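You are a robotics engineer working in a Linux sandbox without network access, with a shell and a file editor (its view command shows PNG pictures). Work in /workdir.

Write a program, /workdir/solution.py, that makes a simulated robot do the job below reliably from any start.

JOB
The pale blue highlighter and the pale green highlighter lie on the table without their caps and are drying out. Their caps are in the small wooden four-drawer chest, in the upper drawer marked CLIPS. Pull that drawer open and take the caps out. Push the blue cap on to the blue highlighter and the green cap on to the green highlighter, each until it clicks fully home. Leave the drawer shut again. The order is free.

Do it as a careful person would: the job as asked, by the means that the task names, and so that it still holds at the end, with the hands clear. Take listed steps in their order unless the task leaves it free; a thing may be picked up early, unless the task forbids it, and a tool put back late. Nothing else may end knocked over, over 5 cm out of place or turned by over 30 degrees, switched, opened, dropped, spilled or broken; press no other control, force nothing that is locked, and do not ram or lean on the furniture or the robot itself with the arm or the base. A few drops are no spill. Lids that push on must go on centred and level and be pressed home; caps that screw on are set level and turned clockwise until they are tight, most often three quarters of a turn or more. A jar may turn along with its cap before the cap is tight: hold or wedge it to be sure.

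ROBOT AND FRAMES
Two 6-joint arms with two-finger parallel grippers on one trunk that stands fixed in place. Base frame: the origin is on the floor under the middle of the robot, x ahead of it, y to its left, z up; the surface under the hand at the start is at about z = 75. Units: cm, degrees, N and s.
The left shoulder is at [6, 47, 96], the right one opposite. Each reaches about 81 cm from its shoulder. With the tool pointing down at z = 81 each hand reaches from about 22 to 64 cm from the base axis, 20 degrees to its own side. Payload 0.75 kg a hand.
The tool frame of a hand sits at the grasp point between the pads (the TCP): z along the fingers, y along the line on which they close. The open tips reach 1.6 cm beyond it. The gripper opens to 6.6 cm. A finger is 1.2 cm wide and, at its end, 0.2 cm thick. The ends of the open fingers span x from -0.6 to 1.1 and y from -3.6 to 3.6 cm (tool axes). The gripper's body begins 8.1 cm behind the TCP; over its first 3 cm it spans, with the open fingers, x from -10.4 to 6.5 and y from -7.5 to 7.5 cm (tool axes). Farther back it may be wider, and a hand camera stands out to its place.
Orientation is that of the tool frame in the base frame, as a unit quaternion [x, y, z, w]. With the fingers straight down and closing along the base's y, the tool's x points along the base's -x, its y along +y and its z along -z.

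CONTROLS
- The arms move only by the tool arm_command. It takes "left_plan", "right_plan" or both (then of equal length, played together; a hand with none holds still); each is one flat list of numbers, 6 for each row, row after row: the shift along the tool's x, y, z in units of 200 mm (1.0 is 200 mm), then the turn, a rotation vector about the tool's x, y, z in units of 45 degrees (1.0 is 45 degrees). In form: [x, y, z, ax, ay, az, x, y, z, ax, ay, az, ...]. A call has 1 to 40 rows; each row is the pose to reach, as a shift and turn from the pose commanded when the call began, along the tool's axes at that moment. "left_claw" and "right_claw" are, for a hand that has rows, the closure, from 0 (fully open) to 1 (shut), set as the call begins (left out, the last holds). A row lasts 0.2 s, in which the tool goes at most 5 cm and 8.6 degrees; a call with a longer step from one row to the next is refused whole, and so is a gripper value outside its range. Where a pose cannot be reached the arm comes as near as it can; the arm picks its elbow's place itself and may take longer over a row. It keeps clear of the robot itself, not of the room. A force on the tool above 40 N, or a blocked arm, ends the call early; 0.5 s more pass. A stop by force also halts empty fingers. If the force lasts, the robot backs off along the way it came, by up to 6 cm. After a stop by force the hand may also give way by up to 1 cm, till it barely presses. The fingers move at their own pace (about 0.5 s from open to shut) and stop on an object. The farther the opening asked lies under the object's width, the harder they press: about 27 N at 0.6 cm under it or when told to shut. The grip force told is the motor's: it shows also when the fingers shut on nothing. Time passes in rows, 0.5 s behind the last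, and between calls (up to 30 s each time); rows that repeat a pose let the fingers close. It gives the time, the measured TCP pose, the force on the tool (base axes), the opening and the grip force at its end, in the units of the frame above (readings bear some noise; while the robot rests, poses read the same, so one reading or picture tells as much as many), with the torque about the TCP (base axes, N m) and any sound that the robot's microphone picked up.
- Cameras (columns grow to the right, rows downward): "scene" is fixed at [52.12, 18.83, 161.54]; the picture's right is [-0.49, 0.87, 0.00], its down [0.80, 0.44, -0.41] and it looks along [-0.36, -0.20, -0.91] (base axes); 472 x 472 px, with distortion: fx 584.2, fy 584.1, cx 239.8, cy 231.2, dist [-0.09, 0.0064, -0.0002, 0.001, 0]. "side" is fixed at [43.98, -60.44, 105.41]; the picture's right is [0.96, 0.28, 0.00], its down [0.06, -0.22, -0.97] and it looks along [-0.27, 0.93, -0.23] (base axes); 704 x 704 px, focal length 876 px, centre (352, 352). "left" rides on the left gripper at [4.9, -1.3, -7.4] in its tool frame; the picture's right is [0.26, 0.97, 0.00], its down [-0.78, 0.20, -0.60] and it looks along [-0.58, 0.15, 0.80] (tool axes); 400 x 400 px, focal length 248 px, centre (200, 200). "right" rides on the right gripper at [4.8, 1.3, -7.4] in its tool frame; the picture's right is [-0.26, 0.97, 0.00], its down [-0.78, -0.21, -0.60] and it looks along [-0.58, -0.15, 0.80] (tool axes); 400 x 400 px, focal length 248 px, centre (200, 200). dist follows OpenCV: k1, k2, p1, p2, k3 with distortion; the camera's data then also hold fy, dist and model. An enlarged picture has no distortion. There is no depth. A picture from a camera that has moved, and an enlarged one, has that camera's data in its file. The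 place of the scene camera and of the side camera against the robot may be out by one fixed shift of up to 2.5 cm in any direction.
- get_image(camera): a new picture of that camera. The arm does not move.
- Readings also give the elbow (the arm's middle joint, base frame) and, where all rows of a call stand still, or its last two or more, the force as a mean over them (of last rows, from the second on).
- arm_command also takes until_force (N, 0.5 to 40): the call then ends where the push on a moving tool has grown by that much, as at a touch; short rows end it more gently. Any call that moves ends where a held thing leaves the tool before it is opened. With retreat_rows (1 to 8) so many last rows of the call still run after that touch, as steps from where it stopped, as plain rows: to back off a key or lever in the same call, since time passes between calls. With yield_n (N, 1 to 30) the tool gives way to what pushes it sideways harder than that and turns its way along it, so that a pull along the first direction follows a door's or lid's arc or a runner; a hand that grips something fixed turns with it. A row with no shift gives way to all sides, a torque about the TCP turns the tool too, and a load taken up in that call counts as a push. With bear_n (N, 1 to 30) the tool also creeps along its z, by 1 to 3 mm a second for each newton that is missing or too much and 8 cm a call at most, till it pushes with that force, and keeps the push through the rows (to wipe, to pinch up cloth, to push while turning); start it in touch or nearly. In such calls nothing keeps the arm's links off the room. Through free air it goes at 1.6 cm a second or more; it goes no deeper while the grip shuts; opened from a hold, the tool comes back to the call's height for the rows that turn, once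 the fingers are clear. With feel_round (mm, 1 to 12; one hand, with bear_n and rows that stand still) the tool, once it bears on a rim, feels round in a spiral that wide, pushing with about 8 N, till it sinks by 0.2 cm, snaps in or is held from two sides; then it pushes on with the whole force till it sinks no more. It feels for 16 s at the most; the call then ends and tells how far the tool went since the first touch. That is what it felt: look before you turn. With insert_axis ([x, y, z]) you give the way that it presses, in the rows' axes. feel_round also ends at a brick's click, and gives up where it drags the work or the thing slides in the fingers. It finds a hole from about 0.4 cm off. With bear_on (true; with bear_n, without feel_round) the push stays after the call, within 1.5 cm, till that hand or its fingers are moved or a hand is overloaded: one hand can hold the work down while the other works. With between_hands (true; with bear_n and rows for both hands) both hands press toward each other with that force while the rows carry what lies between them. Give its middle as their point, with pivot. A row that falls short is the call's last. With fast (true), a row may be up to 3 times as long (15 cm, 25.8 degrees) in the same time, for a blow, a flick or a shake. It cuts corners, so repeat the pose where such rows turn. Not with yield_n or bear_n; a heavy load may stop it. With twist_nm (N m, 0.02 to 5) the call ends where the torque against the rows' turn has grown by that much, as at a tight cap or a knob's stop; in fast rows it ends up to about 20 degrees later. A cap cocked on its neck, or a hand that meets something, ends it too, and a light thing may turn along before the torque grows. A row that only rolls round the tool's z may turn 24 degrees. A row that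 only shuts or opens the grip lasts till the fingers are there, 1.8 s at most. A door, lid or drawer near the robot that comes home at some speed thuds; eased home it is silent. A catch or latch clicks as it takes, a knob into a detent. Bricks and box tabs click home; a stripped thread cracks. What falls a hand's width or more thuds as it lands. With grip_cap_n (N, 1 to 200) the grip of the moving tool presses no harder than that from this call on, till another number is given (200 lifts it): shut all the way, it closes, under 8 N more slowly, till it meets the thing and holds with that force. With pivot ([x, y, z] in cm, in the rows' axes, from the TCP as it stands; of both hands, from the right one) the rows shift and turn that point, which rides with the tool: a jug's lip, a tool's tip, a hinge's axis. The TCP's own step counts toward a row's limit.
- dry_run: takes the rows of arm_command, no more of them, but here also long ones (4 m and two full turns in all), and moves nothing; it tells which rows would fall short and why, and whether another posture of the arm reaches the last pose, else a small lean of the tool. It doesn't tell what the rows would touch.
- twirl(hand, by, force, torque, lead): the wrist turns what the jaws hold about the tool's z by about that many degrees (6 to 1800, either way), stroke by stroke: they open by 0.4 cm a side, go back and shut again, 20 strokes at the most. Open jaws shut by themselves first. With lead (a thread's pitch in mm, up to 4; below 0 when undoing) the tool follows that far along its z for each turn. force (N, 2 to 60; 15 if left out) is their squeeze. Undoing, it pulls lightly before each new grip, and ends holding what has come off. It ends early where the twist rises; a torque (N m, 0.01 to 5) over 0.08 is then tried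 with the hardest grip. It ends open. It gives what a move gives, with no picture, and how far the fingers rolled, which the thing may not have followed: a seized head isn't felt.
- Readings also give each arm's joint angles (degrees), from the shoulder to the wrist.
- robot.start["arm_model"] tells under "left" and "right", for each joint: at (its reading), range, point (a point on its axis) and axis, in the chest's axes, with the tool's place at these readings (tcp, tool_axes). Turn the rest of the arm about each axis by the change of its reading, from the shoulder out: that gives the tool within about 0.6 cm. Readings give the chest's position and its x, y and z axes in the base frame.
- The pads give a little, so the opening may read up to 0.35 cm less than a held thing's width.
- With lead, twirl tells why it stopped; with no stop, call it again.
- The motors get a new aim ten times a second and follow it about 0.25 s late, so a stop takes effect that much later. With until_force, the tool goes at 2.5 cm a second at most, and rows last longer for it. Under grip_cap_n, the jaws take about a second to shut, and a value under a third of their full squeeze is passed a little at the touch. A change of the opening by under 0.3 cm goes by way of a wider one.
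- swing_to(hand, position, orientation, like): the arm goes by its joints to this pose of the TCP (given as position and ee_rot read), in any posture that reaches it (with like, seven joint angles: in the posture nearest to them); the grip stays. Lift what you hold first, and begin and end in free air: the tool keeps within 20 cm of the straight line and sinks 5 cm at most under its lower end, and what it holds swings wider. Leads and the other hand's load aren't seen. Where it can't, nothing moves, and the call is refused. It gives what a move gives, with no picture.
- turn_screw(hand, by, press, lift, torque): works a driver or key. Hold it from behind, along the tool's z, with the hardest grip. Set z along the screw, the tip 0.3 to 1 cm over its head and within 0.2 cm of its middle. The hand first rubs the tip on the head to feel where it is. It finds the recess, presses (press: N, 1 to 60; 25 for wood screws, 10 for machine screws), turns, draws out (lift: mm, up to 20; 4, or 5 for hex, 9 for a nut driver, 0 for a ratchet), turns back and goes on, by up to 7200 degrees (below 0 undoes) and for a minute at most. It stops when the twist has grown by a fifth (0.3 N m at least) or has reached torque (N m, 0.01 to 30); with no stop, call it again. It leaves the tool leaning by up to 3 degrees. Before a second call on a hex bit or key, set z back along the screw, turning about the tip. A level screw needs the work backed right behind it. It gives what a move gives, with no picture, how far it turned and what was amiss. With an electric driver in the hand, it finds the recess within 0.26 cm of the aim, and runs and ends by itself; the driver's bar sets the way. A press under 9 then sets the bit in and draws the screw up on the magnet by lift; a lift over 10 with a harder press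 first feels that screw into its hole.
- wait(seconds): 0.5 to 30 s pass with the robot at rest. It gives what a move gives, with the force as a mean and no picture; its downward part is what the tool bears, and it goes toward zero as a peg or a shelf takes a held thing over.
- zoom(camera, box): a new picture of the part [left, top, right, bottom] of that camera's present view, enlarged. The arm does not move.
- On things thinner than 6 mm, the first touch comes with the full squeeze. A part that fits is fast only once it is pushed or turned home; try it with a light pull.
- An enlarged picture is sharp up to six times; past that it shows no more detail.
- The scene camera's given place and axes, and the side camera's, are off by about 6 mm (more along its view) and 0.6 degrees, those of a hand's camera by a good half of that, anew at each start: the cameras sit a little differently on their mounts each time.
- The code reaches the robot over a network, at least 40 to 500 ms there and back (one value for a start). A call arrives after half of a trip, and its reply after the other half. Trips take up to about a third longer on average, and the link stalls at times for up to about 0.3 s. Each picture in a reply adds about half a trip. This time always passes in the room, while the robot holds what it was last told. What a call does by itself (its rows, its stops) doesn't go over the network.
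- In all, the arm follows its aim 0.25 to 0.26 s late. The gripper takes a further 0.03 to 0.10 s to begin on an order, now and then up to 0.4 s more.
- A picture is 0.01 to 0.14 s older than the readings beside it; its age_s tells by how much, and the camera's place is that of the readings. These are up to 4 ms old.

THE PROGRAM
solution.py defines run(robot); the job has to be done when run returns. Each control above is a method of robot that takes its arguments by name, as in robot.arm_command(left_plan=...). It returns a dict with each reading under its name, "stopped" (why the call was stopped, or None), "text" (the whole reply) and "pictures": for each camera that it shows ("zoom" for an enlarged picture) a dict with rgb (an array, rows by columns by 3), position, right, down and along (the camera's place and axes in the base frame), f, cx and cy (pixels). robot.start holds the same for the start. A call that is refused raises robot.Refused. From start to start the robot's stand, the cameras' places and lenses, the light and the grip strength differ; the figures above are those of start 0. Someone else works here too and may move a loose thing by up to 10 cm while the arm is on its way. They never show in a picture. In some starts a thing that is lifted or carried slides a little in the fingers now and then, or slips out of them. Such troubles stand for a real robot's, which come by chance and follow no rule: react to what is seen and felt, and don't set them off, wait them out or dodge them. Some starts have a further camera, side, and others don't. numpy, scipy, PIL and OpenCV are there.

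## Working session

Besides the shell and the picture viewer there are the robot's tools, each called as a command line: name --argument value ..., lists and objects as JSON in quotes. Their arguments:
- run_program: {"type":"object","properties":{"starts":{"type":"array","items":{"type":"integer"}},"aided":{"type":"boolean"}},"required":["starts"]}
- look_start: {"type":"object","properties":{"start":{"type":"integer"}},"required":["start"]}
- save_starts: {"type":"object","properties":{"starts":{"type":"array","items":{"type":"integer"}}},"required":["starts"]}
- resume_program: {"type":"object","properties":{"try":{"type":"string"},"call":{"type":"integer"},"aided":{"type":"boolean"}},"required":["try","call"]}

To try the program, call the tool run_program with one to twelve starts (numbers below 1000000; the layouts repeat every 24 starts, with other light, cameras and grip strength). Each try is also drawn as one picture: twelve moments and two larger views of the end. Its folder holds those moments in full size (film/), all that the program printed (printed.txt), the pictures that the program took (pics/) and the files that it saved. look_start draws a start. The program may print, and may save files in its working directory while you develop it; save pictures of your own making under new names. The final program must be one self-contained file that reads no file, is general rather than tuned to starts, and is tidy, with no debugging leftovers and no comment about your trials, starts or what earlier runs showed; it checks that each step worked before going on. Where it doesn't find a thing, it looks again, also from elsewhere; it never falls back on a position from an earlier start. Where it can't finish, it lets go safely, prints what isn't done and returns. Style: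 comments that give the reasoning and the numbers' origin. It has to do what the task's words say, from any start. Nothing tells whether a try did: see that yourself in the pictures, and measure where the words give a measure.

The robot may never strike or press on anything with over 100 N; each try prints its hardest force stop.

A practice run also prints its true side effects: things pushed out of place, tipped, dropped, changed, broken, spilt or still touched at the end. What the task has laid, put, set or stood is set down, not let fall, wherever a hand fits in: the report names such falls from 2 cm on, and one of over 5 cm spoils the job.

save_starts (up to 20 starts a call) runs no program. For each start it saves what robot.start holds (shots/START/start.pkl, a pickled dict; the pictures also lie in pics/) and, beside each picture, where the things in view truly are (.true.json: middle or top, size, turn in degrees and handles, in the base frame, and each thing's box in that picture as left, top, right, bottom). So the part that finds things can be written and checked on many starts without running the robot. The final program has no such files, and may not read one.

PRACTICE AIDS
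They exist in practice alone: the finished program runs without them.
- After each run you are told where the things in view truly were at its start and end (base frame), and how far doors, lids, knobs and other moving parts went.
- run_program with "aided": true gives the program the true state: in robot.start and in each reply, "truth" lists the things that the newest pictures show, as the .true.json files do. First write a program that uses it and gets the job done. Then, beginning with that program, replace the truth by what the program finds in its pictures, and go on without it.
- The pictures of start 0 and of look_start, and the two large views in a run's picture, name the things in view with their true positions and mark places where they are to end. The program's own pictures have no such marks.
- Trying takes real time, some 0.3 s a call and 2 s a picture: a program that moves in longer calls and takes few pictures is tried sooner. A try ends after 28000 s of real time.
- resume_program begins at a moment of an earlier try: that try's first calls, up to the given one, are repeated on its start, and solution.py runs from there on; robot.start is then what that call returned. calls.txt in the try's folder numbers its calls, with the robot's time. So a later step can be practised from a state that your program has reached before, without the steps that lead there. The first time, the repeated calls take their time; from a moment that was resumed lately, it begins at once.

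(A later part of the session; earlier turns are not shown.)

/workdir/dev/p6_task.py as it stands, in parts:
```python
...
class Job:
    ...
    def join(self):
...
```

```bash
cd /workdir/dev; cat > t98.py <<'E'
import glob,re,numpy as np
V=lambda s: np.array(s.replace(',',' ').split(),float)
total=0
for f in sorted(glob.glob('/workdir/runs/03[2789]_*/dbg.txt')+glob.glob('/workdir/runs/04[234]_*/dbg.txt')):
    seqs=[]
    for l in open(f):
        if ' greet [' in l: seqs.append([])
        m=re.match(r'\[(\d+) t=\d+\] joint \[(.*?)\]',l)
        if m and seqs: seqs[-1].append((int(m[1]),V(m[2])[:3]))
        if ('snap' in l or ('TROUBLE' in l and 'slid?' not in l and 'lost [' not in l)) and seqs and seqs[-1] and not isinstance(seqs[-1][-1],str): seqs[-1].append('snap' if 'snap' in l else l.split('TROUBLE')[1][:30]); seqs.append([])
    for s in seqs:
        if len(s)<2: continue
        total+=1
        J=[e for e in s if not isinstance(e,str)]
        # a rise of z after it had been under the nib's tip
        if any(a[1][2]<2.2 and b[1][2]>a[1][2]+0.3 for a,b in zip(J,J[1:])) or s[-1]!='snap' or len(J)>9:
            print(f.split('/')[3],' '.join('(%.1f %.1f %.1f)'%tuple(e[1]) for e in J[1:]),s[-1] if isinstance(s[-1],str) else '')
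print(total)
E
python3 t98.py | cut -c1-330
```

```text
032_start112   it is no longer where it was 
032_start112 (-0.2 0.4 2.9) (0.6 -0.2 2.2) (0.3 -0.1 2.4) (-0.5 0.1 2.7) (0.6 0.0 2.4) (-0.6 -0.1 2.7) (0.6 0.2 2.5) (0.2 0.1 2.4) (0.0 -0.0 2.5) (0.1 0.0 1.4) (0.1 0.0 0.5) (0.0 -0.0 0.0) snap
032_start124 (0.3 0.1 3.4) (-0.1 -0.0 2.5) (-0.2 -0.1 2.0) (0.3 0.0 2.4) (0.0 0.3 2.3) (-0.0 -0.1 2.5) (-0.0 -0.0 2.5) (0.1 -0.0 1.2) (-0.0 0.1 0.7) (-0.1 0.0 0.1) snap
032_start125 (0.4 0.7 2.9) (-0.2 0.4 2.3) (0.3 -0.1 2.4) (-0.3 -0.0 2.5) (0.1 -0.1 2.6) (-0.0 0.0 2.6) (0.1 -0.2 2.0) (-0.5 -0.3 2.6) (-0.1 0.6 2.4) (0.0 -0.1 2.6) (0.0 -0.0 1.4) (0.0 0.1 0.4) (0.1 -0.0 0.1) snap
032_start128 (0.2 -0.1 3.4) (0.0 -0.0 2.6) (-0.3 -0.1 2.0) (0.4 0.0 2.4) (0.0 0.2 2.4) (0.1 0.1 2.5) (-0.4 -0.1 2.6) (0.3 0.1 2.1) (0.0 -0.1 2.4) (-0.1 0.1 1.4) (0.1 0.0 0.3) (0.0 0.1 0.3) snap
032_start129   something is in the fingers' 
032_start131 (0.5 -0.1 3.1) (0.0 -0.1 2.5) (-0.1 -0.1 2.5) (-0.2 -0.0 2.0) (0.0 -0.1 2.7) (-0.1 0.1 2.4) (0.3 -0.1 2.5) (0.1 0.0 2.4) (-0.1 -0.0 1.4) (0.0 0.0 0.8) (-0.0 0.0 0.1) snap
032_start131   it is no longer where it was 
032_start131 (-0.1 -0.2 3.5) (-0.1 0.0 2.5) (-0.2 -0.1 1.9) (-0.0 -0.4 2.4) (-0.1 0.4 2.2) (0.0 0.2 2.5) (0.0 0.1 2.5) (-0.2 0.0 2.6) (-0.0 0.3 2.5) (-0.1 0.0 2.5) (-0.1 0.1 1.3) (0.1 0.1 0.8) (0.1 -0.0 -0.0) snap
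032_start132 (-0.0 0.2 3.2) (-0.0 0.1 2.5) (0.1 -0.1 2.4) (-0.1 -0.2 2.0) (0.2 -0.3 2.4) (-0.2 0.3 2.2) (0.0 0.0 2.6) (0.1 -0.0 1.5) (0.1 0.0 0.8) (0.0 -0.0 0.0) snap
037_start201 (0.3 -0.4 3.5) (-0.1 -0.3 2.6) (0.2 0.4 2.3) (-0.1 -0.2 2.5) (0.3 0.1 2.6) (0.0 0.1 2.5) (0.1 0.1 1.5) (-0.0 -0.1 0.7) (-0.1 -0.0 -0.0) snap
037_start203 (-0.1 -0.4 3.4) (-0.2 0.2 2.7) (-0.0 0.1 2.4) (0.3 -0.2 2.5) (-0.2 -0.3 2.6) (0.3 -0.1 2.2) (0.1 0.1 2.2) (-0.2 -0.1 2.0) (0.1 0.2 3.0) (0.2 0.0 2.4) (-0.2 0.0 2.5) (0.1 0.0 1.2) (0.1 -0.1 0.7) (0.0 -0.0 0.0) snap
037_start205 (0.0 -0.3 3.3) (-0.1 0.1 2.5) (-0.2 0.1 2.0) (0.3 -0.1 2.6) (0.1 0.2 2.5) (-0.1 0.1 2.5) (-0.1 0.0 1.3) (-0.1 0.0 0.6) (0.0 -0.0 0.0) snap
037_start207 (0.1 -0.3 3.2) (-0.1 0.0 2.5) (-0.1 -0.1 2.0) (0.7 -0.2 2.3) (0.2 0.2 2.2) (-0.3 -0.1 2.6) (-0.1 0.1 2.6) (0.1 0.0 1.4) (0.1 -0.0 0.6) (0.1 -0.0 0.0) snap
037_start207 (0.7 -0.2 2.5) (0.3 -0.2 2.4) (-0.1 -0.1 2.4) (0.1 0.0 1.5) (0.1 0.1 0.5) (0.0 0.0 0.0) snap
037_start209 (0.0 -0.4 3.2) (0.1 0.0 2.4) (-0.4 -0.2 2.0) (1.1 0.2 2.0) (0.0 0.1 2.4) (-0.1 -0.2 2.0) (0.2 -0.3 2.4) (0.1 0.4 2.2) (0.1 0.1 2.5) (0.1 0.1 1.4) (0.1 -0.1 0.7) (0.0 -0.0 0.0) snap
038_start211   it is no longer where it was 
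038_start212   (practice drop) greet

038_start214 (0.6 -0.5 2.8) (0.7 -0.3 2.2) (-0.2 0.2 2.5) (0.2 -0.2 2.6) (0.3 -0.2 2.4) (-0.1 0.2 2.6) (0.6 -0.3 2.5) (0.1 -0.1 2.5) (0.1 -0.0 1.6) (0.0 0.0 0.6) (0.0 -0.0 0.1) snap
038_start214   (practice drop) on lift 5

038_start214 (0.9 0.2 2.0) (0.3 0.1 1.3) (0.2 0.1 0.3) (0.2 0.1 0.3)  the cap does not click home [
038_start214   the cameras have lost sight o
038_start214 (0.4 -0.1 1.8) (-0.2 -0.1 1.7)  a pose is out of the left arm
038_start216 (-0.2 -0.3 3.9) (-0.0 0.0 2.5) (-0.3 -0.3 2.0) (0.9 0.3 2.3) (-0.2 -0.3 2.5) (0.2 0.5 2.1) (0.0 0.1 2.3) (-0.0 0.0 1.3) (-0.1 -0.1 0.7) (-0.0 0.0 0.0) snap
038_start216   (practice drop) on lift 3

038_start217   (practice drop) lay_back

038_start218 (0.8 0.1 3.0) (0.0 0.0 2.5) (0.1 -0.0 1.5)  (practice drop) press_home

038_start219 (0.1 -0.1 3.4) (0.2 -0.0 2.5) (-0.3 -0.1 2.0) (0.6 -0.1 2.4) (0.3 0.1 2.4) (-0.7 -0.1 2.6) (0.4 -0.1 2.1) (0.2 0.1 2.5) (-0.0 0.0 2.4) (-0.1 -0.1 1.4)  (practice drop) press_home

039_start220   (practice drop) on lift 5

042_start221 (0.2 0.7 2.4) (0.2 -0.3 2.6) (-0.0 0.1 2.4) (0.0 -0.2 2.0) (-0.1 -0.2 2.7) (-0.2 0.0 2.4) (0.2 -0.0 2.0) (-0.3 -0.4 2.7) (-0.1 0.4 2.3) (0.1 -0.1 2.2) (0.1 0.1 1.4) (0.0 -0.1 0.6) (0.0 0.0 0.0) snap
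042_start222 (0.4 -0.1 2.9) (0.1 -0.1 2.5) (-0.1 -0.1 1.9) (0.4 -0.4 2.6) (-0.2 0.2 2.3) (0.3 -0.1 2.2) (-0.1 -0.1 2.4) (-0.0 0.0 1.6) (-0.0 0.1 1.0) (-0.0 -0.0 0.1) snap
042_start225 (-0.1 -0.5 3.4) (-0.2 0.0 2.5) (0.5 0.0 2.4) (0.5 0.0 2.3) (-0.2 -0.2 2.6) (0.1 0.0 2.5) (-0.0 0.1 1.3) (0.1 -0.0 0.6) (-0.0 -0.0 0.1) snap
042_start226 (0.2 0.1 3.2) (-0.2 -0.0 2.5) (0.0 -0.0 2.5) (-0.2 0.1 2.0) (0.4 -0.3 2.1) (0.2 0.2 2.4) (0.1 0.1 2.5) (0.0 -0.1 1.3) (-0.0 -0.0 0.7) (0.0 0.0 0.0) snap
042_start227 (-0.0 -0.5 3.3) (0.3 0.0 2.3) (-0.2 -0.2 2.4) (0.2 0.1 2.5) (0.3 0.1 2.4) (-0.2 -0.1 2.4) (0.4 0.1 2.4) (0.1 -0.0 2.5) (-0.1 -0.1 1.3) (0.1 0.1 0.6) (0.0 -0.0 0.1) snap
042_start229 (-0.0 -0.0 3.3) (-0.1 0.2 2.5) (0.3 -0.1 2.5) (0.3 -0.1 2.5) (-0.3 0.1 2.6) (-0.1 -0.1 2.6) (-0.1 -0.1 1.4) (-0.0 0.1 0.6) (0.0 -0.0 0.0) snap
042_start230 (0.1 -0.3 3.3) (-0.0 -0.1 2.5) (-0.3 -0.1 2.0) (0.4 -0.2 2.1) (0.3 0.1 2.4) (0.2 0.1 2.5) (0.1 -0.0 2.5) (-0.0 0.1 1.5) (0.0 -0.0 0.5) (-0.1 -0.0 -0.0) snap
042_start231 (0.3 -0.6 2.9) (0.5 -0.1 2.5) (0.6 -0.0 2.4) (-0.4 -0.2 2.6) (0.2 0.2 2.4) (0.0 -0.0 2.4) (0.0 0.0 1.5) (-0.1 0.1 0.4) (0.2 0.0 0.1) snap
044_start222 (0.1 -0.0 3.3) (0.1 -0.0 2.3) (0.0 -0.3 1.9) (0.8 -0.2 2.4) (0.9 0.2 1.6) (0.7 0.2 2.0)  a pose is out of the left arm
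117
```

```bash
cd /workdir && cmp solution.py dev/final_036.py && echo same && ls dev && wc -l dev/p*.py dev/head* && cat dev/fin.sh
```

```text
same
bak
bak10
bak2
bak3
bak4
bak5
bak6
bak7
bak8
bak9
crop.py
d.sh
drawers.pkl
e1.py
e10.py
e2.py
e3.py
e4.py
e5.py
e6.py
e7.py
e8.py
e9.py
ed.py
fin.sh
final_036.py
g1.py
g2.py
g3.py
g4.py
g5.py
geo.py
head.py
hooks.py
inj.py
kin.py
laid.py
lib0.py
lint.py
mk.sh
mont.py
off.py
old_p6_a.py
old_p6_b.py
old_p6_c.py
p0_geom.py
p1_fit.py
p2_shapes.py
p3_arm.py
p4_find.py
p5_plan.py
p6_task.py
rp.py
s.sh
shapefit.py
t1.py
t10.py
t11.py
t12.py
t13.py
t14.py
t15.py
t16.py
t17.py
t18.py
t19.py
t2.py
t20.py
t21.py
t22.py
t23.py
t24.py
t25.py
t26.py
t27.py
t28.py
t29.py
t3.py
t30.py
t31.py
t32.py
t33.py
t34.py
t35.py
t36.py
t37.py
t38.py
t39.py
t4.py
t40.py
t41.py
t42.py
t43.py
t44.py
t45.py
t46.py
t47.py
t48.py
t49.py
t49b.py
t5.py
t50.py
t51.py
t52.py
t53.py
t6.py
t60.py
t61.py
t62.py
t63.py
t7.py
t70.py
t8.py
t80.py
t81.py
t82.py
t83.py
t84.py
t9.py
t90.py
t91.py
t92.py
t93.py
t94.py
t95.py
t96.py
t97.py
t98.py
tr.py
viz.py
    77 dev/p0_geom.py
   290 dev/p1_fit.py
    61 dev/p2_shapes.py
   254 dev/p3_arm.py
   246 dev/p4_find.py
   114 dev/p5_plan.py
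   966 dev/p6_task.py
    10 dev/head.py
  2018 total
#!/bin/bash
# the final, self-contained build
cd /workdir/dev; cat head.py p0_geom.py p1_fit.py p2_shapes.py p3_arm.py p4_find.py p5_plan.py p6_task.py | grep -v "dbg(\|show(" | python3 -c "
import re,sys
s=sys.stdin.read()
s=re.sub(r'\n+(# -{64} )',r'\n\n\n\1',s)
sys.stdout.write(s)" > ${1:-../solution.py}; python3 -m py_compile ${1:-../solution.py} && wc -l ${1:-../solution.py}
```

```bash
cd /workdir && cat dev/p6_task.py
```

```text
# ---------------------------------------------------------------- the job

COLOURS = ("blue", "green")
OPEN = TRAVEL - 0.7  # with the drawer out by less, the chest leaves no room for a finger behind the caps
END_GRIP = tips_at(Z * 2.3, turn(X * 180) @ turn(-Y * 20))  # on a cap, a centimetre short of the other hand's fingers
END_OPENING = WIDE + 1.9  # nearly a centimetre of play on each side
SHARED = np.array([33, -6, TABLE])  # both arms reach here, and the right one with some choice of grips


class Job:
    """The left hand works the drawer and holds the caps; the right hand holds the pens."""

    # Places on the table to look at, from the chest's foot. The first view takes in all the bare table beside the
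    # chest; the others show what the fingers hid, what lies beyond, and the strip before the chest.
    VIEWS = (-0.5, -23), (-8, -17), (-8, -30), (6, -26), (-3, -40), (-3, -54), (-9, -6), (-9, 6), (-9, 18)

    def __init__(self, robot):
        self.robot, self.team = robot, []
        self.team += [Arm(robot, side, self.team) for side in ("left", "right")]
        self.left, self.right = self.team
        self.chest, self.column, self.out = None, -COLUMN, 0.0
        self.views = []  # poses of the left hand, newest first, each with where the chest was read from there
        self.divide = {"left": -0.07, "right": -0.07}  # the tint between green and blue, for each hand's camera
        self.held = {}  # for each hand that holds something: its shape, and its frame in the tool frame
        self.ready = set()  # the hands whose last grip was one for the joining
        self.origins = {}  # for each hand: how what it holds lay before
        self.bridge = pose()  # turns the right arm's readings into the left's while the hands are together
        self.twist = np.eye(3)  # how the cap is to be turned against the pen: not at all, or half round
        self.colour = None  # the one being worked on
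        self.homes = {}  # for each colour: where the pen is to lie in the end, with its cap ending where its nib did
        self.strays = {}  # for each colour whose cap has been disturbed: where on the table it was last, or None
        self.pens = {}  # for each colour whose pen is on the table: how it was last seen
        self.others = []  # what else was on the table at the last look
        self.failed = []  # poses of the grips that have come to nothing since the last one that held
        self.capped = set()
        self.setbacks, self.chance = 0, np.random.default_rng(1)

    # ------------------------------------------------------------ getting about

    def other(self, arm):
        return self.team[arm is self.left]

    def obstacles(self):
        return [STAND] + (furniture(self.chest, self.column, self.out) if self.chest is not None else [])

    @property
    def drawer(self):
        return self.chest @ pose((-self.out, self.column, 0))

    def on_table(self, x, y, height=0):
        return carry(self.chest, (x, y, 0)) * (1, 1, 0) + Z * (TABLE + height)

    def holding(self, arm):
        """The frame of what the hand holds, as that arm reads it."""
        return arm.tool @ self.held[arm][1]

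    def bringing(self, arm, place):
        """The hand's pose at which what it holds is at that place."""
        return place @ inverse(self.held[arm][1])

    def whim(self):
        """A little chance for the choice among near equals, so that what has failed is not just done over again."""
        return min(self.setbacks, 3) * self.chance.random()

    def check_hands(self):
        lost = [arm for arm in self.held if arm.opening < 0.7]  # the thin way, less what the pads give, is 0.85
        for arm in lost:
            if self.held.pop(arm)[0] is CAP:
                x, y, _ = carry(inverse(self.drawer), arm.tool[:3, 3])
                self.strays[self.colour] = None if x > -1 and abs(y) < 7 else arm.tool[:3, 3] * (1, 1, 0) + Z * TABLE
        if lost:
            raise Trouble(f"it slipped out of the {lost[0].side} hand")

    def travel(self, arm, goal, opening=None):
        """Goes to the goal, over the top if the straight way passes anything more closely than its ends do."""
        points = hand_points(max(arm.opening, opening or 0))
        if arm in self.held:
            points = np.vstack([points, carry(self.held[arm][1], np.vstack(self.held[arm][0]))])
        if self.chest is not None and room([goal], points, hand_boxes(self.other(arm).tool)) < 0:
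            self.park(self.other(arm), goal)
        obstacles = self.obstacles() + [table(TABLE)] + hand_boxes(self.other(arm).tool)
        needed = min(3.0, room([arm.tool, goal], points, obstacles) - 0.3)
        ways = []
        for height in min(arm.tool[2, 3], goal[2, 3]) + np.array([0, 4, 8, 12, 16, 20]):
            raised = [moved(end, Z * (height - end[2, 3])) if end[2, 3] < height else end for end in (arm.tool, goal)]
            stops = [arm.tool, *raised, goal]
            legs = arm.legs(stops[1:])
            if legs:
                free = room(sum(legs, []), points, obstacles)
                # Turning far, the hand's body swings wide; so the way across must then be well clear.
                far = np.linalg.norm(difference(goal, arm.tool)[3:]) > 40
                swing = room(legs[1], points, self.obstacles()) if far else np.inf
                ways.append((min(free - needed, swing - 3), free, stops))
                if ways[-1][0] > 0:
                    break
        _, free, stops = max(ways, key=lambda way: way[0], default=(0, -np.inf, None))
        dbg("   travel", arm.side, round(needed, 1), [round(way[1], 1) for way in ways])
        if free < min(needed, 0):
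            arm.move(arm.tool @ pose(-Z * 5))  # there may be one from farther back
            raise Trouble(f"there is no free way for the {arm.side} arm")
        for stop in [stop for before, stop in zip(stops, stops[1:]) if stop is not before]:
            stopped = arm.move(stop, 2.5, opening, True)["stopped"]
            self.check_hands()
            if stopped:
                raise Trouble(f"the {arm.side} arm was stopped on its way")
            opening = None

    def park(self, arm, work=None):
        """Takes the arm off the part of the table where the pens lie, if it is there. The left one also makes way
        for the right hand's work at a pose before the chest."""
        def sides(tool):
            return carry(inverse(self.chest) @ tool, np.vstack([BODY, WRIST]))[:, 1]

        edge = -18 if work is None else np.clip(sides(work).max() + 6, -18, 2)
        if sides(arm.tool).min() < edge if arm is self.left else sides(arm.tool).max() > -37:
            x, y, z = (-8, edge + 15, 24) if arm is self.left else (-4, -50, 18)
            self.travel(arm, pose(self.on_table(x, y, z), hand_axes(-90, 0)))

    def calibrate(self, arm, places):
        """Learns the camera's place on the hand. The dark fingers need something lighter behind them for that."""
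        views = []
        for place in places:
            self.travel(arm, place, 3.0)
            arm.grip(3.0)
            views.append((arm.look(), arm.opening))
            arm.grip(arm.FULL)
            views.append((arm.look(), arm.opening))
            if arm.learn_mount(views):
                return
        raise Trouble(f"the {arm.side} camera does not show its fingers clearly")

    # ------------------------------------------------------------ the drawer

    def see_chest(self, play=0.02):
        """Updates the chest's place from a new picture, and tells whether it was near where it was expected."""
        picture, tool = self.left.look(), self.left.tool
        # The arm's error changes with its posture, so the best guess is the newest one from about this pose.
        _, chest = min(self.views, default=(None, self.chest),
                       key=lambda view: np.linalg.norm(difference(view[0], tool) / (1, 1, 1, 5, 5, 5)) // 3)
        fit = best_of(chest_fits(picture, chest, self.column, self.out, play), 0.9)
        dbg("chest", difference(fit.frames[-1], pose()), round(fit.out, 2), round(fit.overall, 2))
        if fit.overall > 0.7:
            self.chest, self.out = fit.frames[-1], fit.out
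            self.views.insert(0, (tool, self.chest))
        return fit.overall > 0.7

    def lose_chest(self):
        self.left.move(self.left.tool @ pose(-Z * 4))
        self.views = []
        raise Trouble("the chest is not where it was")

    def spot(self, place):
        """Looks for the chest from that place, and tells whether it shows."""
        self.travel(self.left, place, self.left.FULL)
        chest = spot_chest(self.left.look())
        if chest is not None:
            self.chest, self.views = chest, []
        return chest is not None

    def look_from_above(self, play, lean, distance=22):
        """Brings the left camera over the open drawer, and tells whether the chest shows from there."""
        axes = turn(Z * heading(self.chest[:3, 0])) @ turn(-Y * lean) @ hand_axes(-90, 0)
        self.travel(self.left, vantage(self.left, carry(self.drawer, (6, 0, 11)), distance, axes), self.left.FULL)
        return self.see_chest(play)

    def find_chest(self):
        # An open drawer spoils the pattern of the front; but then the chest is known, and cannot have gone far.
        if self.out > 1 and any(self.look_from_above(2.0, *view) for view in ((10, 26), (25, 28), (0, 30))):
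            return
        # These views cover the table ahead of the left arm; the second look is from where all the front shows.
        for x, y, yaw in ((24, 16, 0), (24, 2, -10), (24, 32, 15), (34, 16, 0), (26, 6, -35)):
            if (self.spot(pose((x, y, 105), hand_axes(yaw, 28)))
                    and self.spot(pose(self.on_table(-12.6, -1, 27), hand_axes(heading(self.chest[:3, 0]), 32)))
                    and self.see_chest(2.0 if self.out > 1 else 0.02)):
                if self.out > 1:  # its label was read before it was opened
                    return
                labels = [self.chest @ pose((0, column, LABEL_Z)) for column in (-COLUMN, COLUMN)]
                likeness = [word_likeness(self.left.look(carry(at, LABEL * 1.4)), at, "CLIPS") for at in labels]
                dbg("CLIPS", np.array(likeness))
                if max(likeness) > max(min(likeness) + 0.1, 0.55):
                    self.column = (-COLUMN, COLUMN)[np.argmax(likeness)]
                    return
            self.views = []
        raise Trouble("no chest with an upper drawer marked CLIPS was found")

    def slide_drawer(self, goal):
        """Takes the knob, slides the drawer till it is out by so much, and lets go."""
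        left = self.left

        def at_knob(back):  # leaning, so that the fingers, which widen toward the hand, stay off the drawer's front
            return self.drawer @ tips_at((-1.25, 0, KNOB_Z - 0.6), hand_axes(0, 30)) @ pose(-Z * back)

        self.put_back(left)
        if not self.views:
            self.find_chest()
        if self.right.tool[1, 3] > self.on_table(0, -20)[1]:
            self.park(self.right)
        self.travel(left, at_knob(9), 4.5)
        for back, play in ((5, 0.5), (2, 0.1), (0, 0.02)):
            if not self.see_chest(play):
                self.lose_chest()
            left.move(at_knob(back), 1.0)
        if self.see_chest() and np.linalg.norm((at_knob(0) - left.tool)[:3, 3]) > 0.2:
            left.move(at_knob(0))
        left.grip(0)
        if not 0.8 < left.opening < 1.8:  # the knob's head is 1.5 across, and the pads give
            left.grip(4.5)
            left.move(at_knob(9))
            raise Trouble("the fingers missed the knob")
        way, begin = -unit(self.chest[:3, 0] * (1, 1, 0)), left.tool
        near, beyond = (goal, goal) if goal else (1.0, -0.4)  # it is eased home; the soft arm gives way by 0.4 cm
        if goal or self.out > near:
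            left.move(moved(begin, way * (near - self.out)), 0.6)  # 3 cm a second leaves the caps standing
        left.push(way * (beyond - self.out - (left.tool - begin)[:3, 3] @ way), 0.2 if goal else 0.08)
        self.out = float(np.clip(self.out + (left.tool - begin)[:3, 3] @ way, 0, TRAVEL))
        dbg("slid", difference(left.tool, begin), left.opening)
        if not goal:
            left.push(way * 0.3)  # or the opening fingers would scrape along the front
        left.grip(4.5)
        left.move(left.tool @ pose(-Z * 7))
        if not self.see_chest(play=1.0) or abs(self.out - goal) > (1.0 if goal else 0.3):
            raise Trouble("the drawer has not gone all the way")

    def open_drawer(self):
        if not self.views:
            self.find_chest()
        if self.out < OPEN:
            self.slide_drawer(TRAVEL)

    # ------------------------------------------------------------ finding pens and caps

    def sort(self, arm, things):
        """Names things of one kind by their colours. Two side by side set the divide, whatever the camera's cast."""
        things = [thing for thing in things if np.isfinite(thing.tint)]
        things = sorted(things, key=lambda thing: -thing.seen * thing.share ** 4)[:2]
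        tints = [thing.tint for thing in things if thing.share > 0.7]
        if len(tints) == 2 and np.ptp(tints) > 0.08:
            self.divide[arm.side] = np.mean(tints)
        return {COLOURS[int(thing.tint < self.divide[arm.side])]: thing for thing in reversed(things)}

    def look_in_drawer(self, lean):
        left = self.left
        for _ in range(2):  # a hand may have pushed it in a little
            self.open_drawer()
            if not self.look_from_above(0.6, lean):
                self.lose_chest()
            if self.out > OPEN:
                break
        caps = in_drawer(left.look(carry(self.drawer, TRAY)), self.drawer)
        for cap in caps: show(cap.fit, "cap"); dbg("cap", carry(inverse(self.drawer), cap.middle), cap.frame[:3, 2], round(cap.share, 2), round(cap.tint, 2))
        return left, caps

    def looker(self, place):
        return self.left if carry(inverse(self.chest), place)[1] > -14 else self.right

    def overlook(self, arm, place):
        """A pose from which the camera looks down on the place as steeply as the arm's reach allows; or None."""
        poses = (vantage(arm, place, 33, hand_axes(-90, lean)) for lean in (-25, -10, 5))
        return next(filter(arm.reaches, poses), None)

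    def survey(self, arm, place):
        """Finds what lies on the table round that place."""
        overlook, self.others = self.overlook(arm, place), []
        if overlook is None:
            return
        self.park(self.other(arm))
        self.travel(arm, overlook, None if arm in self.held else arm.FULL)
        load = [carry(self.holding(arm), solid) for solid in self.held[arm][0]] if arm in self.held else []
        self.others = on_table(arm.look().without(load))
        for pen in self.others: show(pen.fit, "pen"); dbg("table", arm.side, len(pen.shape), pen.shape is CAP, pen.middle, pen.frame[:3, 2], round(pen.share, 2), pen.seen, round(pen.tint, 2))
< truncated lines 273-676 >
... frame))
            self.travel(left, moved(self.holding(right) @ pose(Z * 7, self.twist), Z * 4) @ inverse(cap), opening)
            if max(self.see_held(arm) for arm in self.team if arm in self.held) < 6:
                break
        self.greet()

    def fingers_of(self, arm, bridge):
        return [carry(bridge @ arm.tool, solid) for part in fingers(arm.opening) for solid in part]

    def greet(self):
        """Finds what the right hand holds in the left camera, and so the bridge: what turns the right arm's readings
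        into the left's. It is seen nearly end on, so the fingers round it help to tell how far off it is."""
        left, right = self.team
        shape, frame = self.held[right][0], self.holding(right)
        picture = left.look(carry(frame, box((-4, 4), (-4, 4), (-6, NOSE + 2))))
        if left in self.held:
            picture = picture.without([carry(self.holding(left), CAP[0])])
        hand = inverse(self.held[right][1])
        ends, roots = ([carry(hand, solid) for solid in part] for part in fingers(right.opening))
        sight = CloseSight(picture, shape + ends)
        shifts, axes = grid((4, 4, 3), (0.2, 0.2, 1.5)), toward(picture, frame[:3, 3])

        def fits():
            for shift in rivals(shifts, sight.scores(frame, shifts @ axes.T, 0.2), 3):
                place = moved(frame, axes @ shift)
                view = toward(picture, place[:3, 3])
                place = moved(place, view[:, 2] * ((frame - place)[:3, 3] @ view[:, 2]))
                # Each arm's readings may be turned by 6 degrees from the truth.
                for rough in sight.sweep(leant(place, (12, 12, 8), 4), view, (0.45, 0.45, 4), (0.11, 0.11, 1))[:4]:
                    guess = sight.sweep(leant(rough, (2, 2, 2), 2), view, (0.16, 0.16, 1), (0.08, 0.08, 0.5))[0]
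                    near = CloseSight(picture.without([carry(guess, root) for root in roots]), shape + ends)
                    yield fit_near(near, guess, [0.5, 0.5, 0.5, 3, 3, 3])

        fit = best_of(fits(), 0.72)
        show(fit, "greet"); dbg("greet", difference(fit.frames[0], frame), fit.share, fit.seen)
        if fit.share[0] < 0.5:
            raise Trouble("the left camera does not find what the right hand holds")
        self.bridge = fit.frames[0] @ inverse(frame)

    def take_cap(self, gap):
        """The left hand takes a cap, as if it stood, that the right hand holds or that hangs on its pen at that gap."""
        cap = Thing(CAP, self.bridge @ self.holding(self.right) @ pose(Z * gap, self.twist))
        grip, way = moved(END_GRIP, Z * 0.15 * self.whim()), cap.frame[:3, 2]
        cap = self.home_in(self.left, cap, self.fingers_of(self.right, self.bridge), grip, END_OPENING, way, 1.5)
        self.take_hold(self.left, cap, END_OPENING, way)
        self.ready.add(self.left)
        return way

    def hand_over(self):
        """Passes a cap that lay on its side from the right hand to the left."""
        left, right = self.team
        self.meet()
        axis = self.take_cap(0)
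        self.origins[left] = pose(self.origins[right][:3, 3])
        del self.held[right]
        right.grip(3.0)
        left.move(moved(left.tool, axis * 6), 1.0)
        self.check_hands()

    # ------------------------------------------------------------ putting the cap on

    def see_joint(self, slack, again=True):
        """Fits pen and cap in both cameras at once; returns the cap's frame in the pen's."""
        left, right = self.team
        left.rest()
        self.check_hands()
        pen, cap, bridge = self.holding(right), self.holding(left), self.bridge
        sights = []
        for arm, pen_here, cap_here, across in ((right, pen, inverse(bridge) @ cap, inverse(bridge)),
                                                (left, bridge @ pen, cap, bridge)):
            picture = arm.look(np.vstack([carry(pen_here, box((-1.5, 1.5), (-1.5, 1.5), (-4,))),
                                          carry(cap_here, box((-1, 1), (-1, 1), (CAP_LENGTH + 0.5,)))]))
            picture = picture.without(self.fingers_of(self.other(arm), across))
            sights += [CloseSight(picture.without([carry(cap_here, CAP[0])]), PEN),
                       CloseSight(picture.without([carry(pen_here, solid) for solid in PEN[2:]]), CAP)]
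        nib = pen @ pose(Z * NOSE)

        def sweep(rough, lean, reach, step):
            """Bridges near the rough one, best first, turned about the nib and shifted."""
            shifts = grid([reach] * 3, [step] * 3)
            tried = [rough @ guess @ inverse(nib) for guess in leant(nib, [lean] * 3, lean or 1)]
            scores = np.array([sights[1].scores(inverse(one) @ cap, -shifts @ one[:3, :3], step)
                               + sights[2].scores(one @ pen, shifts, step) for one in tried])
            return [pose(shifts[scores[k].argmax()]) @ tried[k] for k in np.argsort(-scores.max(1))]

        def fitted(start):
            def place(x):
                new_pen, new_cap = nudged(pen, x[:6]), nudged(cap, x[6:12])
                new_bridge = start @ nudged(pen, x[12:]) @ inverse(pen)
                return [new_pen, inverse(new_bridge) @ new_cap, new_bridge @ new_pen, new_cap]

            # Each sits nearly fast in its fingers; what is uncertain is how the hands stand to each other.
            spread = [0.1, 0.05, 0.1, 1, 1, 1] * 2 + [0.3] * 3 + [min(4 * slack ** 1.5, 3)] * 3
            return Fit(sights, place, spread, (7, 5, 4, 3, 3))

        def fits():
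            yield fitted(sweep(bridge, 0, slack, max(slack / 14, 0.04))[0])
            for rough in sweep(bridge, 6, slack, 0.17)[:6]:  # seen end on, the pen has told little of how it leans
                yield fitted(sweep(rough, 2.5, 0.25, 0.08)[0])

        fit = best_of(fits(), 0.8)
        if fit.share[[0, 3]].min() < 0.62 and again:  # one of them has slid in its fingers
            show(fit, "joint"); dbg("TROUBLE slid?", fit.share)
            for arm in self.team:
                self.see_held(arm)
            return self.see_joint(max(slack, 1.0), False)
        if fit.share.min() < 0.4:
            show(fit, "joint"); dbg("TROUBLE lost", fit.share)
            raise Trouble("the cameras have lost sight of pen or cap")
        pen, _, pen_from_left, cap = fit.frames
        self.bridge = pen_from_left @ inverse(pen)
        self.held = {right: (PEN, inverse(right.tool) @ pen), left: (CAP, inverse(left.tool) @ cap)}
        joint = inverse(pen_from_left) @ cap
        show(fit, "joint"); dbg("joint", difference(joint, pose(axes=self.twist)), fit.share, fit.seen, "s", difference(self.bridge @ pen, bridge @ pen), true_joint())
        return joint

    def cap_at(self, gap, shift=(0, 0, 0)):
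        """The left hand's pose for the cap to be in line with the pen, that far from its shoulder."""
        pen = self.bridge @ self.holding(self.right)
        return self.bringing(self.left, moved(pen @ pose(Z * gap, self.twist), shift))

    def insert(self):
        """Brings the nib into the cap's mouth. The hole leaves it 0.3 cm of play the thin way and 0.2 the wide way."""
        # The right camera sees the cap only from near by; while the bridge is rough, it is safer under the nib.
        axis = (self.bridge @ self.holding(self.right))[:3, 2]
        self.left.move(self.cap_at(3.9, 1.3 * unit(axis * axis[2] - Z)), 1.0)
        self.see_joint(1.7)
        gap, slack = 3.3, 0.7
        for _ in range(16):
            for step in (NOSE + 0.1, NOSE - 0.2, gap) if gap < NOSE else (gap,):
                self.left.move(self.cap_at(step), 0.4)
                self.check_hands()
            x, y, z = self.see_joint(slack)[:3, 3]
            if z < NOSE - 0.4 and abs(x) < 0.4 and abs(y) < 0.4:
                return
            slack = 0.5
            if gap < NOSE:  # the nib has met the rim
                gap = NOSE + 0.7
            else:
                gap = NOSE - 0.7 if z < NOSE + 0.7 and abs(x) < 0.17 and abs(y) < 0.13 else NOSE + 0.4
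        raise Trouble("the nib does not go into the cap")

    def press_home(self):
        """Both arms lean toward each other, so that the joint stays where it is, harder and harder till it snaps."""
        left, right = self.team
        left.heard = ""
        for gap in (0.7, 0.1):
            left.move(self.cap_at(gap), 0.3)
            self.see_joint(0.5)
        cap, pen, aims = self.holding(left), self.holding(right), (left.aim, right.aim)
        strains = left.strain(-cap[:3, 2], cap[:3, 3]), right.strain(pen[:3, 2], pen[:3, 3])

        def bear(start, end):
            plans = [[moved(aim, *np.split(strain * force, 2)) for force in np.linspace(start, end, 7)[1:]]
                     for aim, strain in zip(aims, strains)]
            stopped = left.play(plans[0], None, plans[1])["stopped"]
            left.rest()
            self.check_hands()
            if stopped:
                raise Trouble("the push was stopped")

        force = 0
        while not self.clicked():
            if force == 30:  # the robot itself stops at 40 N, and its reading of force is 10 N out
                bear(force, 0)
                raise Trouble("the cap does not click home")
            force += 6
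            bear(force - 6, force)
        dbg("force", force)
        bear(force, force + 3)
        self.see_joint(0.3)
        bear(force + 3, force / 2)  # the cap comes off at a light pull, so some push stays till the fingers are open

    def clicked(self):
        heard = self.left.heard
        return max(heard.rfind("snap"), heard.rfind("click")) > heard.rfind("pop")

    def join(self):
        left, right = self.team
        self.meet()
        axis, cap, pen = (self.bridge @ self.holding(right))[:3, 2], self.held[left][1], self.held[right][1]
        try:
            self.insert()
            self.press_home()
        except Trouble:
            engaged = carry(inverse(self.bridge @ right.tool @ pen), carry(left.tool @ cap, Z * 0))[2] < NOSE
            left.move(moved(left.tool, axis * 7), 1.0, None if left in self.held else END_OPENING)
            if engaged and right in self.held and left not in self.held:
                self.take_cap(0.8)
                left.move(moved(left.tool, axis * 7), 1.0)
            raise
        del self.held[left]
        left.grip(3.0)
        left.move(left.tool @ pose(-Z * 7))
        if not self.clicked():
            raise Trouble("the cap has come off again")
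        self.held[right] = CAPPED, self.held[right][1]
        self.capped.add(self.colour)

    # ------------------------------------------------------------ the whole job

    def prepare(self):
        """Calibrates each camera high over the table on its own side, from other places too if need be."""
        for arm, z, views in ((self.right, 101, ((38, -20, 12), (42, -28, 30), (34, -12, 45))),
                              (self.left, 105, ((24, 16, 28), (30, 24, 40), (26, 6, 15)))):
            self.calibrate(arm, [pose((x, y, z), hand_axes(0, lean)) for x, y, lean in views])

    def lay_back(self):
        """Lays the capped pen where it was found, and makes sure that it lies there with its cap on."""
        right, home = self.right, self.homes[self.colour]
        for _ in range(2):
            laid = right in self.held
            if laid:
                place = laid_like(self.origins[right], home)
                if self.out > 1 and room([self.bringing(right, place)], hand_points(WIDE), self.obstacles()) < 2:
                    self.slide_drawer(0)
                self.put_down(right, place)
            try:
                pen, others = self.find(CAPPED)
            except Trouble:
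                self.capped.remove(self.colour)
                self.strays[self.colour] = home[:3, 3]
                raise
            if pen.frame[:3, 2] @ home[:3, 2] < 0:  # capped, it looks the same both ways; a fall does not swing it far
                pen = Thing(CAPPED, pen.frame @ end_for_end(CAPPED), pen.tint)
            dbg("laid", pen.middle - carry(home, middle_of(CAPPED)), angle(pen.frame[:3, 2], home[:3, 2]))
            if laid or np.linalg.norm((pen.frame - home)[:2, 3]) < 2 and angle(pen.frame[:3, 2], home[:3, 2]) < 15:
                return
            grip = next((grip for grip in self.good_grips(right, pen, others, False)
                         if right.reaches(laid_like(pen.frame, home) @ grip[0], 0.2)), None)
            if not grip:
                return
            self.pick(right, pen, others, *grip)

    def do_pen(self):
        left, right = self.team
        self.check_hands()
        if self.setbacks % 4 == 3:  # the grips themselves may be at fault
            self.ready.clear()
        while self.colour not in self.capped:
            for arm in set(self.held) - self.ready:
                self.put_back(arm)
            if right in self.held and self.held[right][0] is CAP:
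                self.hand_over()
            elif right not in self.held and (left in self.held or self.colour not in self.strays):
                self.fetch(PEN)  # first, as a rule: it can wait low over the table, where a fall does no harm
            elif left not in self.held:
                self.fetch(CAP)
            else:
                self.join()
        self.lay_back()

    def free_hands(self):
        for arm in self.team:
            self.put_back(arm)

    def shut_drawer(self):
        if self.out > 0.3 or not self.views:
            self.slide_drawer(0)

    def persist(self, tries, step):
        """Whether the step worked out within so many tries. Each try begins from how things are then."""
        for self.setbacks in range(tries):
            try:
                if self.setbacks:
                    for arm in self.team:
                        arm.relax()
                step()
                return True
            except (Trouble, ValueError) as trouble:  # the second from a fit that has nothing in view to work on
                dbg("TROUBLE", trouble, [t["centre"] + [t["yaw"], t["tilt"]] for t in truth("highlighter") + truth("highlighter cap")])
                print(f"Setback: {trouble}.")
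        return False

    def do(self):
        """Does the job, and returns what is left undone."""
        if self.persist(3, self.prepare) and self.persist(4, self.open_drawer):
            for self.colour in COLOURS:
                if not self.persist(11, self.do_pen) and not self.persist(3, self.free_hands):
                    break
        undone = [f"the {colour} highlighter is not capped" for colour in COLOURS if colour not in self.capped]
        if self.held:
            undone.append("no place was found to set down what is held")
        if self.out > 0.3 and not self.persist(4, self.shut_drawer):
            undone.append("the drawer is not shut")
        return undone


def run(robot):
    undone = Job(robot).do()
    print("Not done: " + "; ".join(undone) + "." if undone else "Both caps are on and the drawer is shut.")
```

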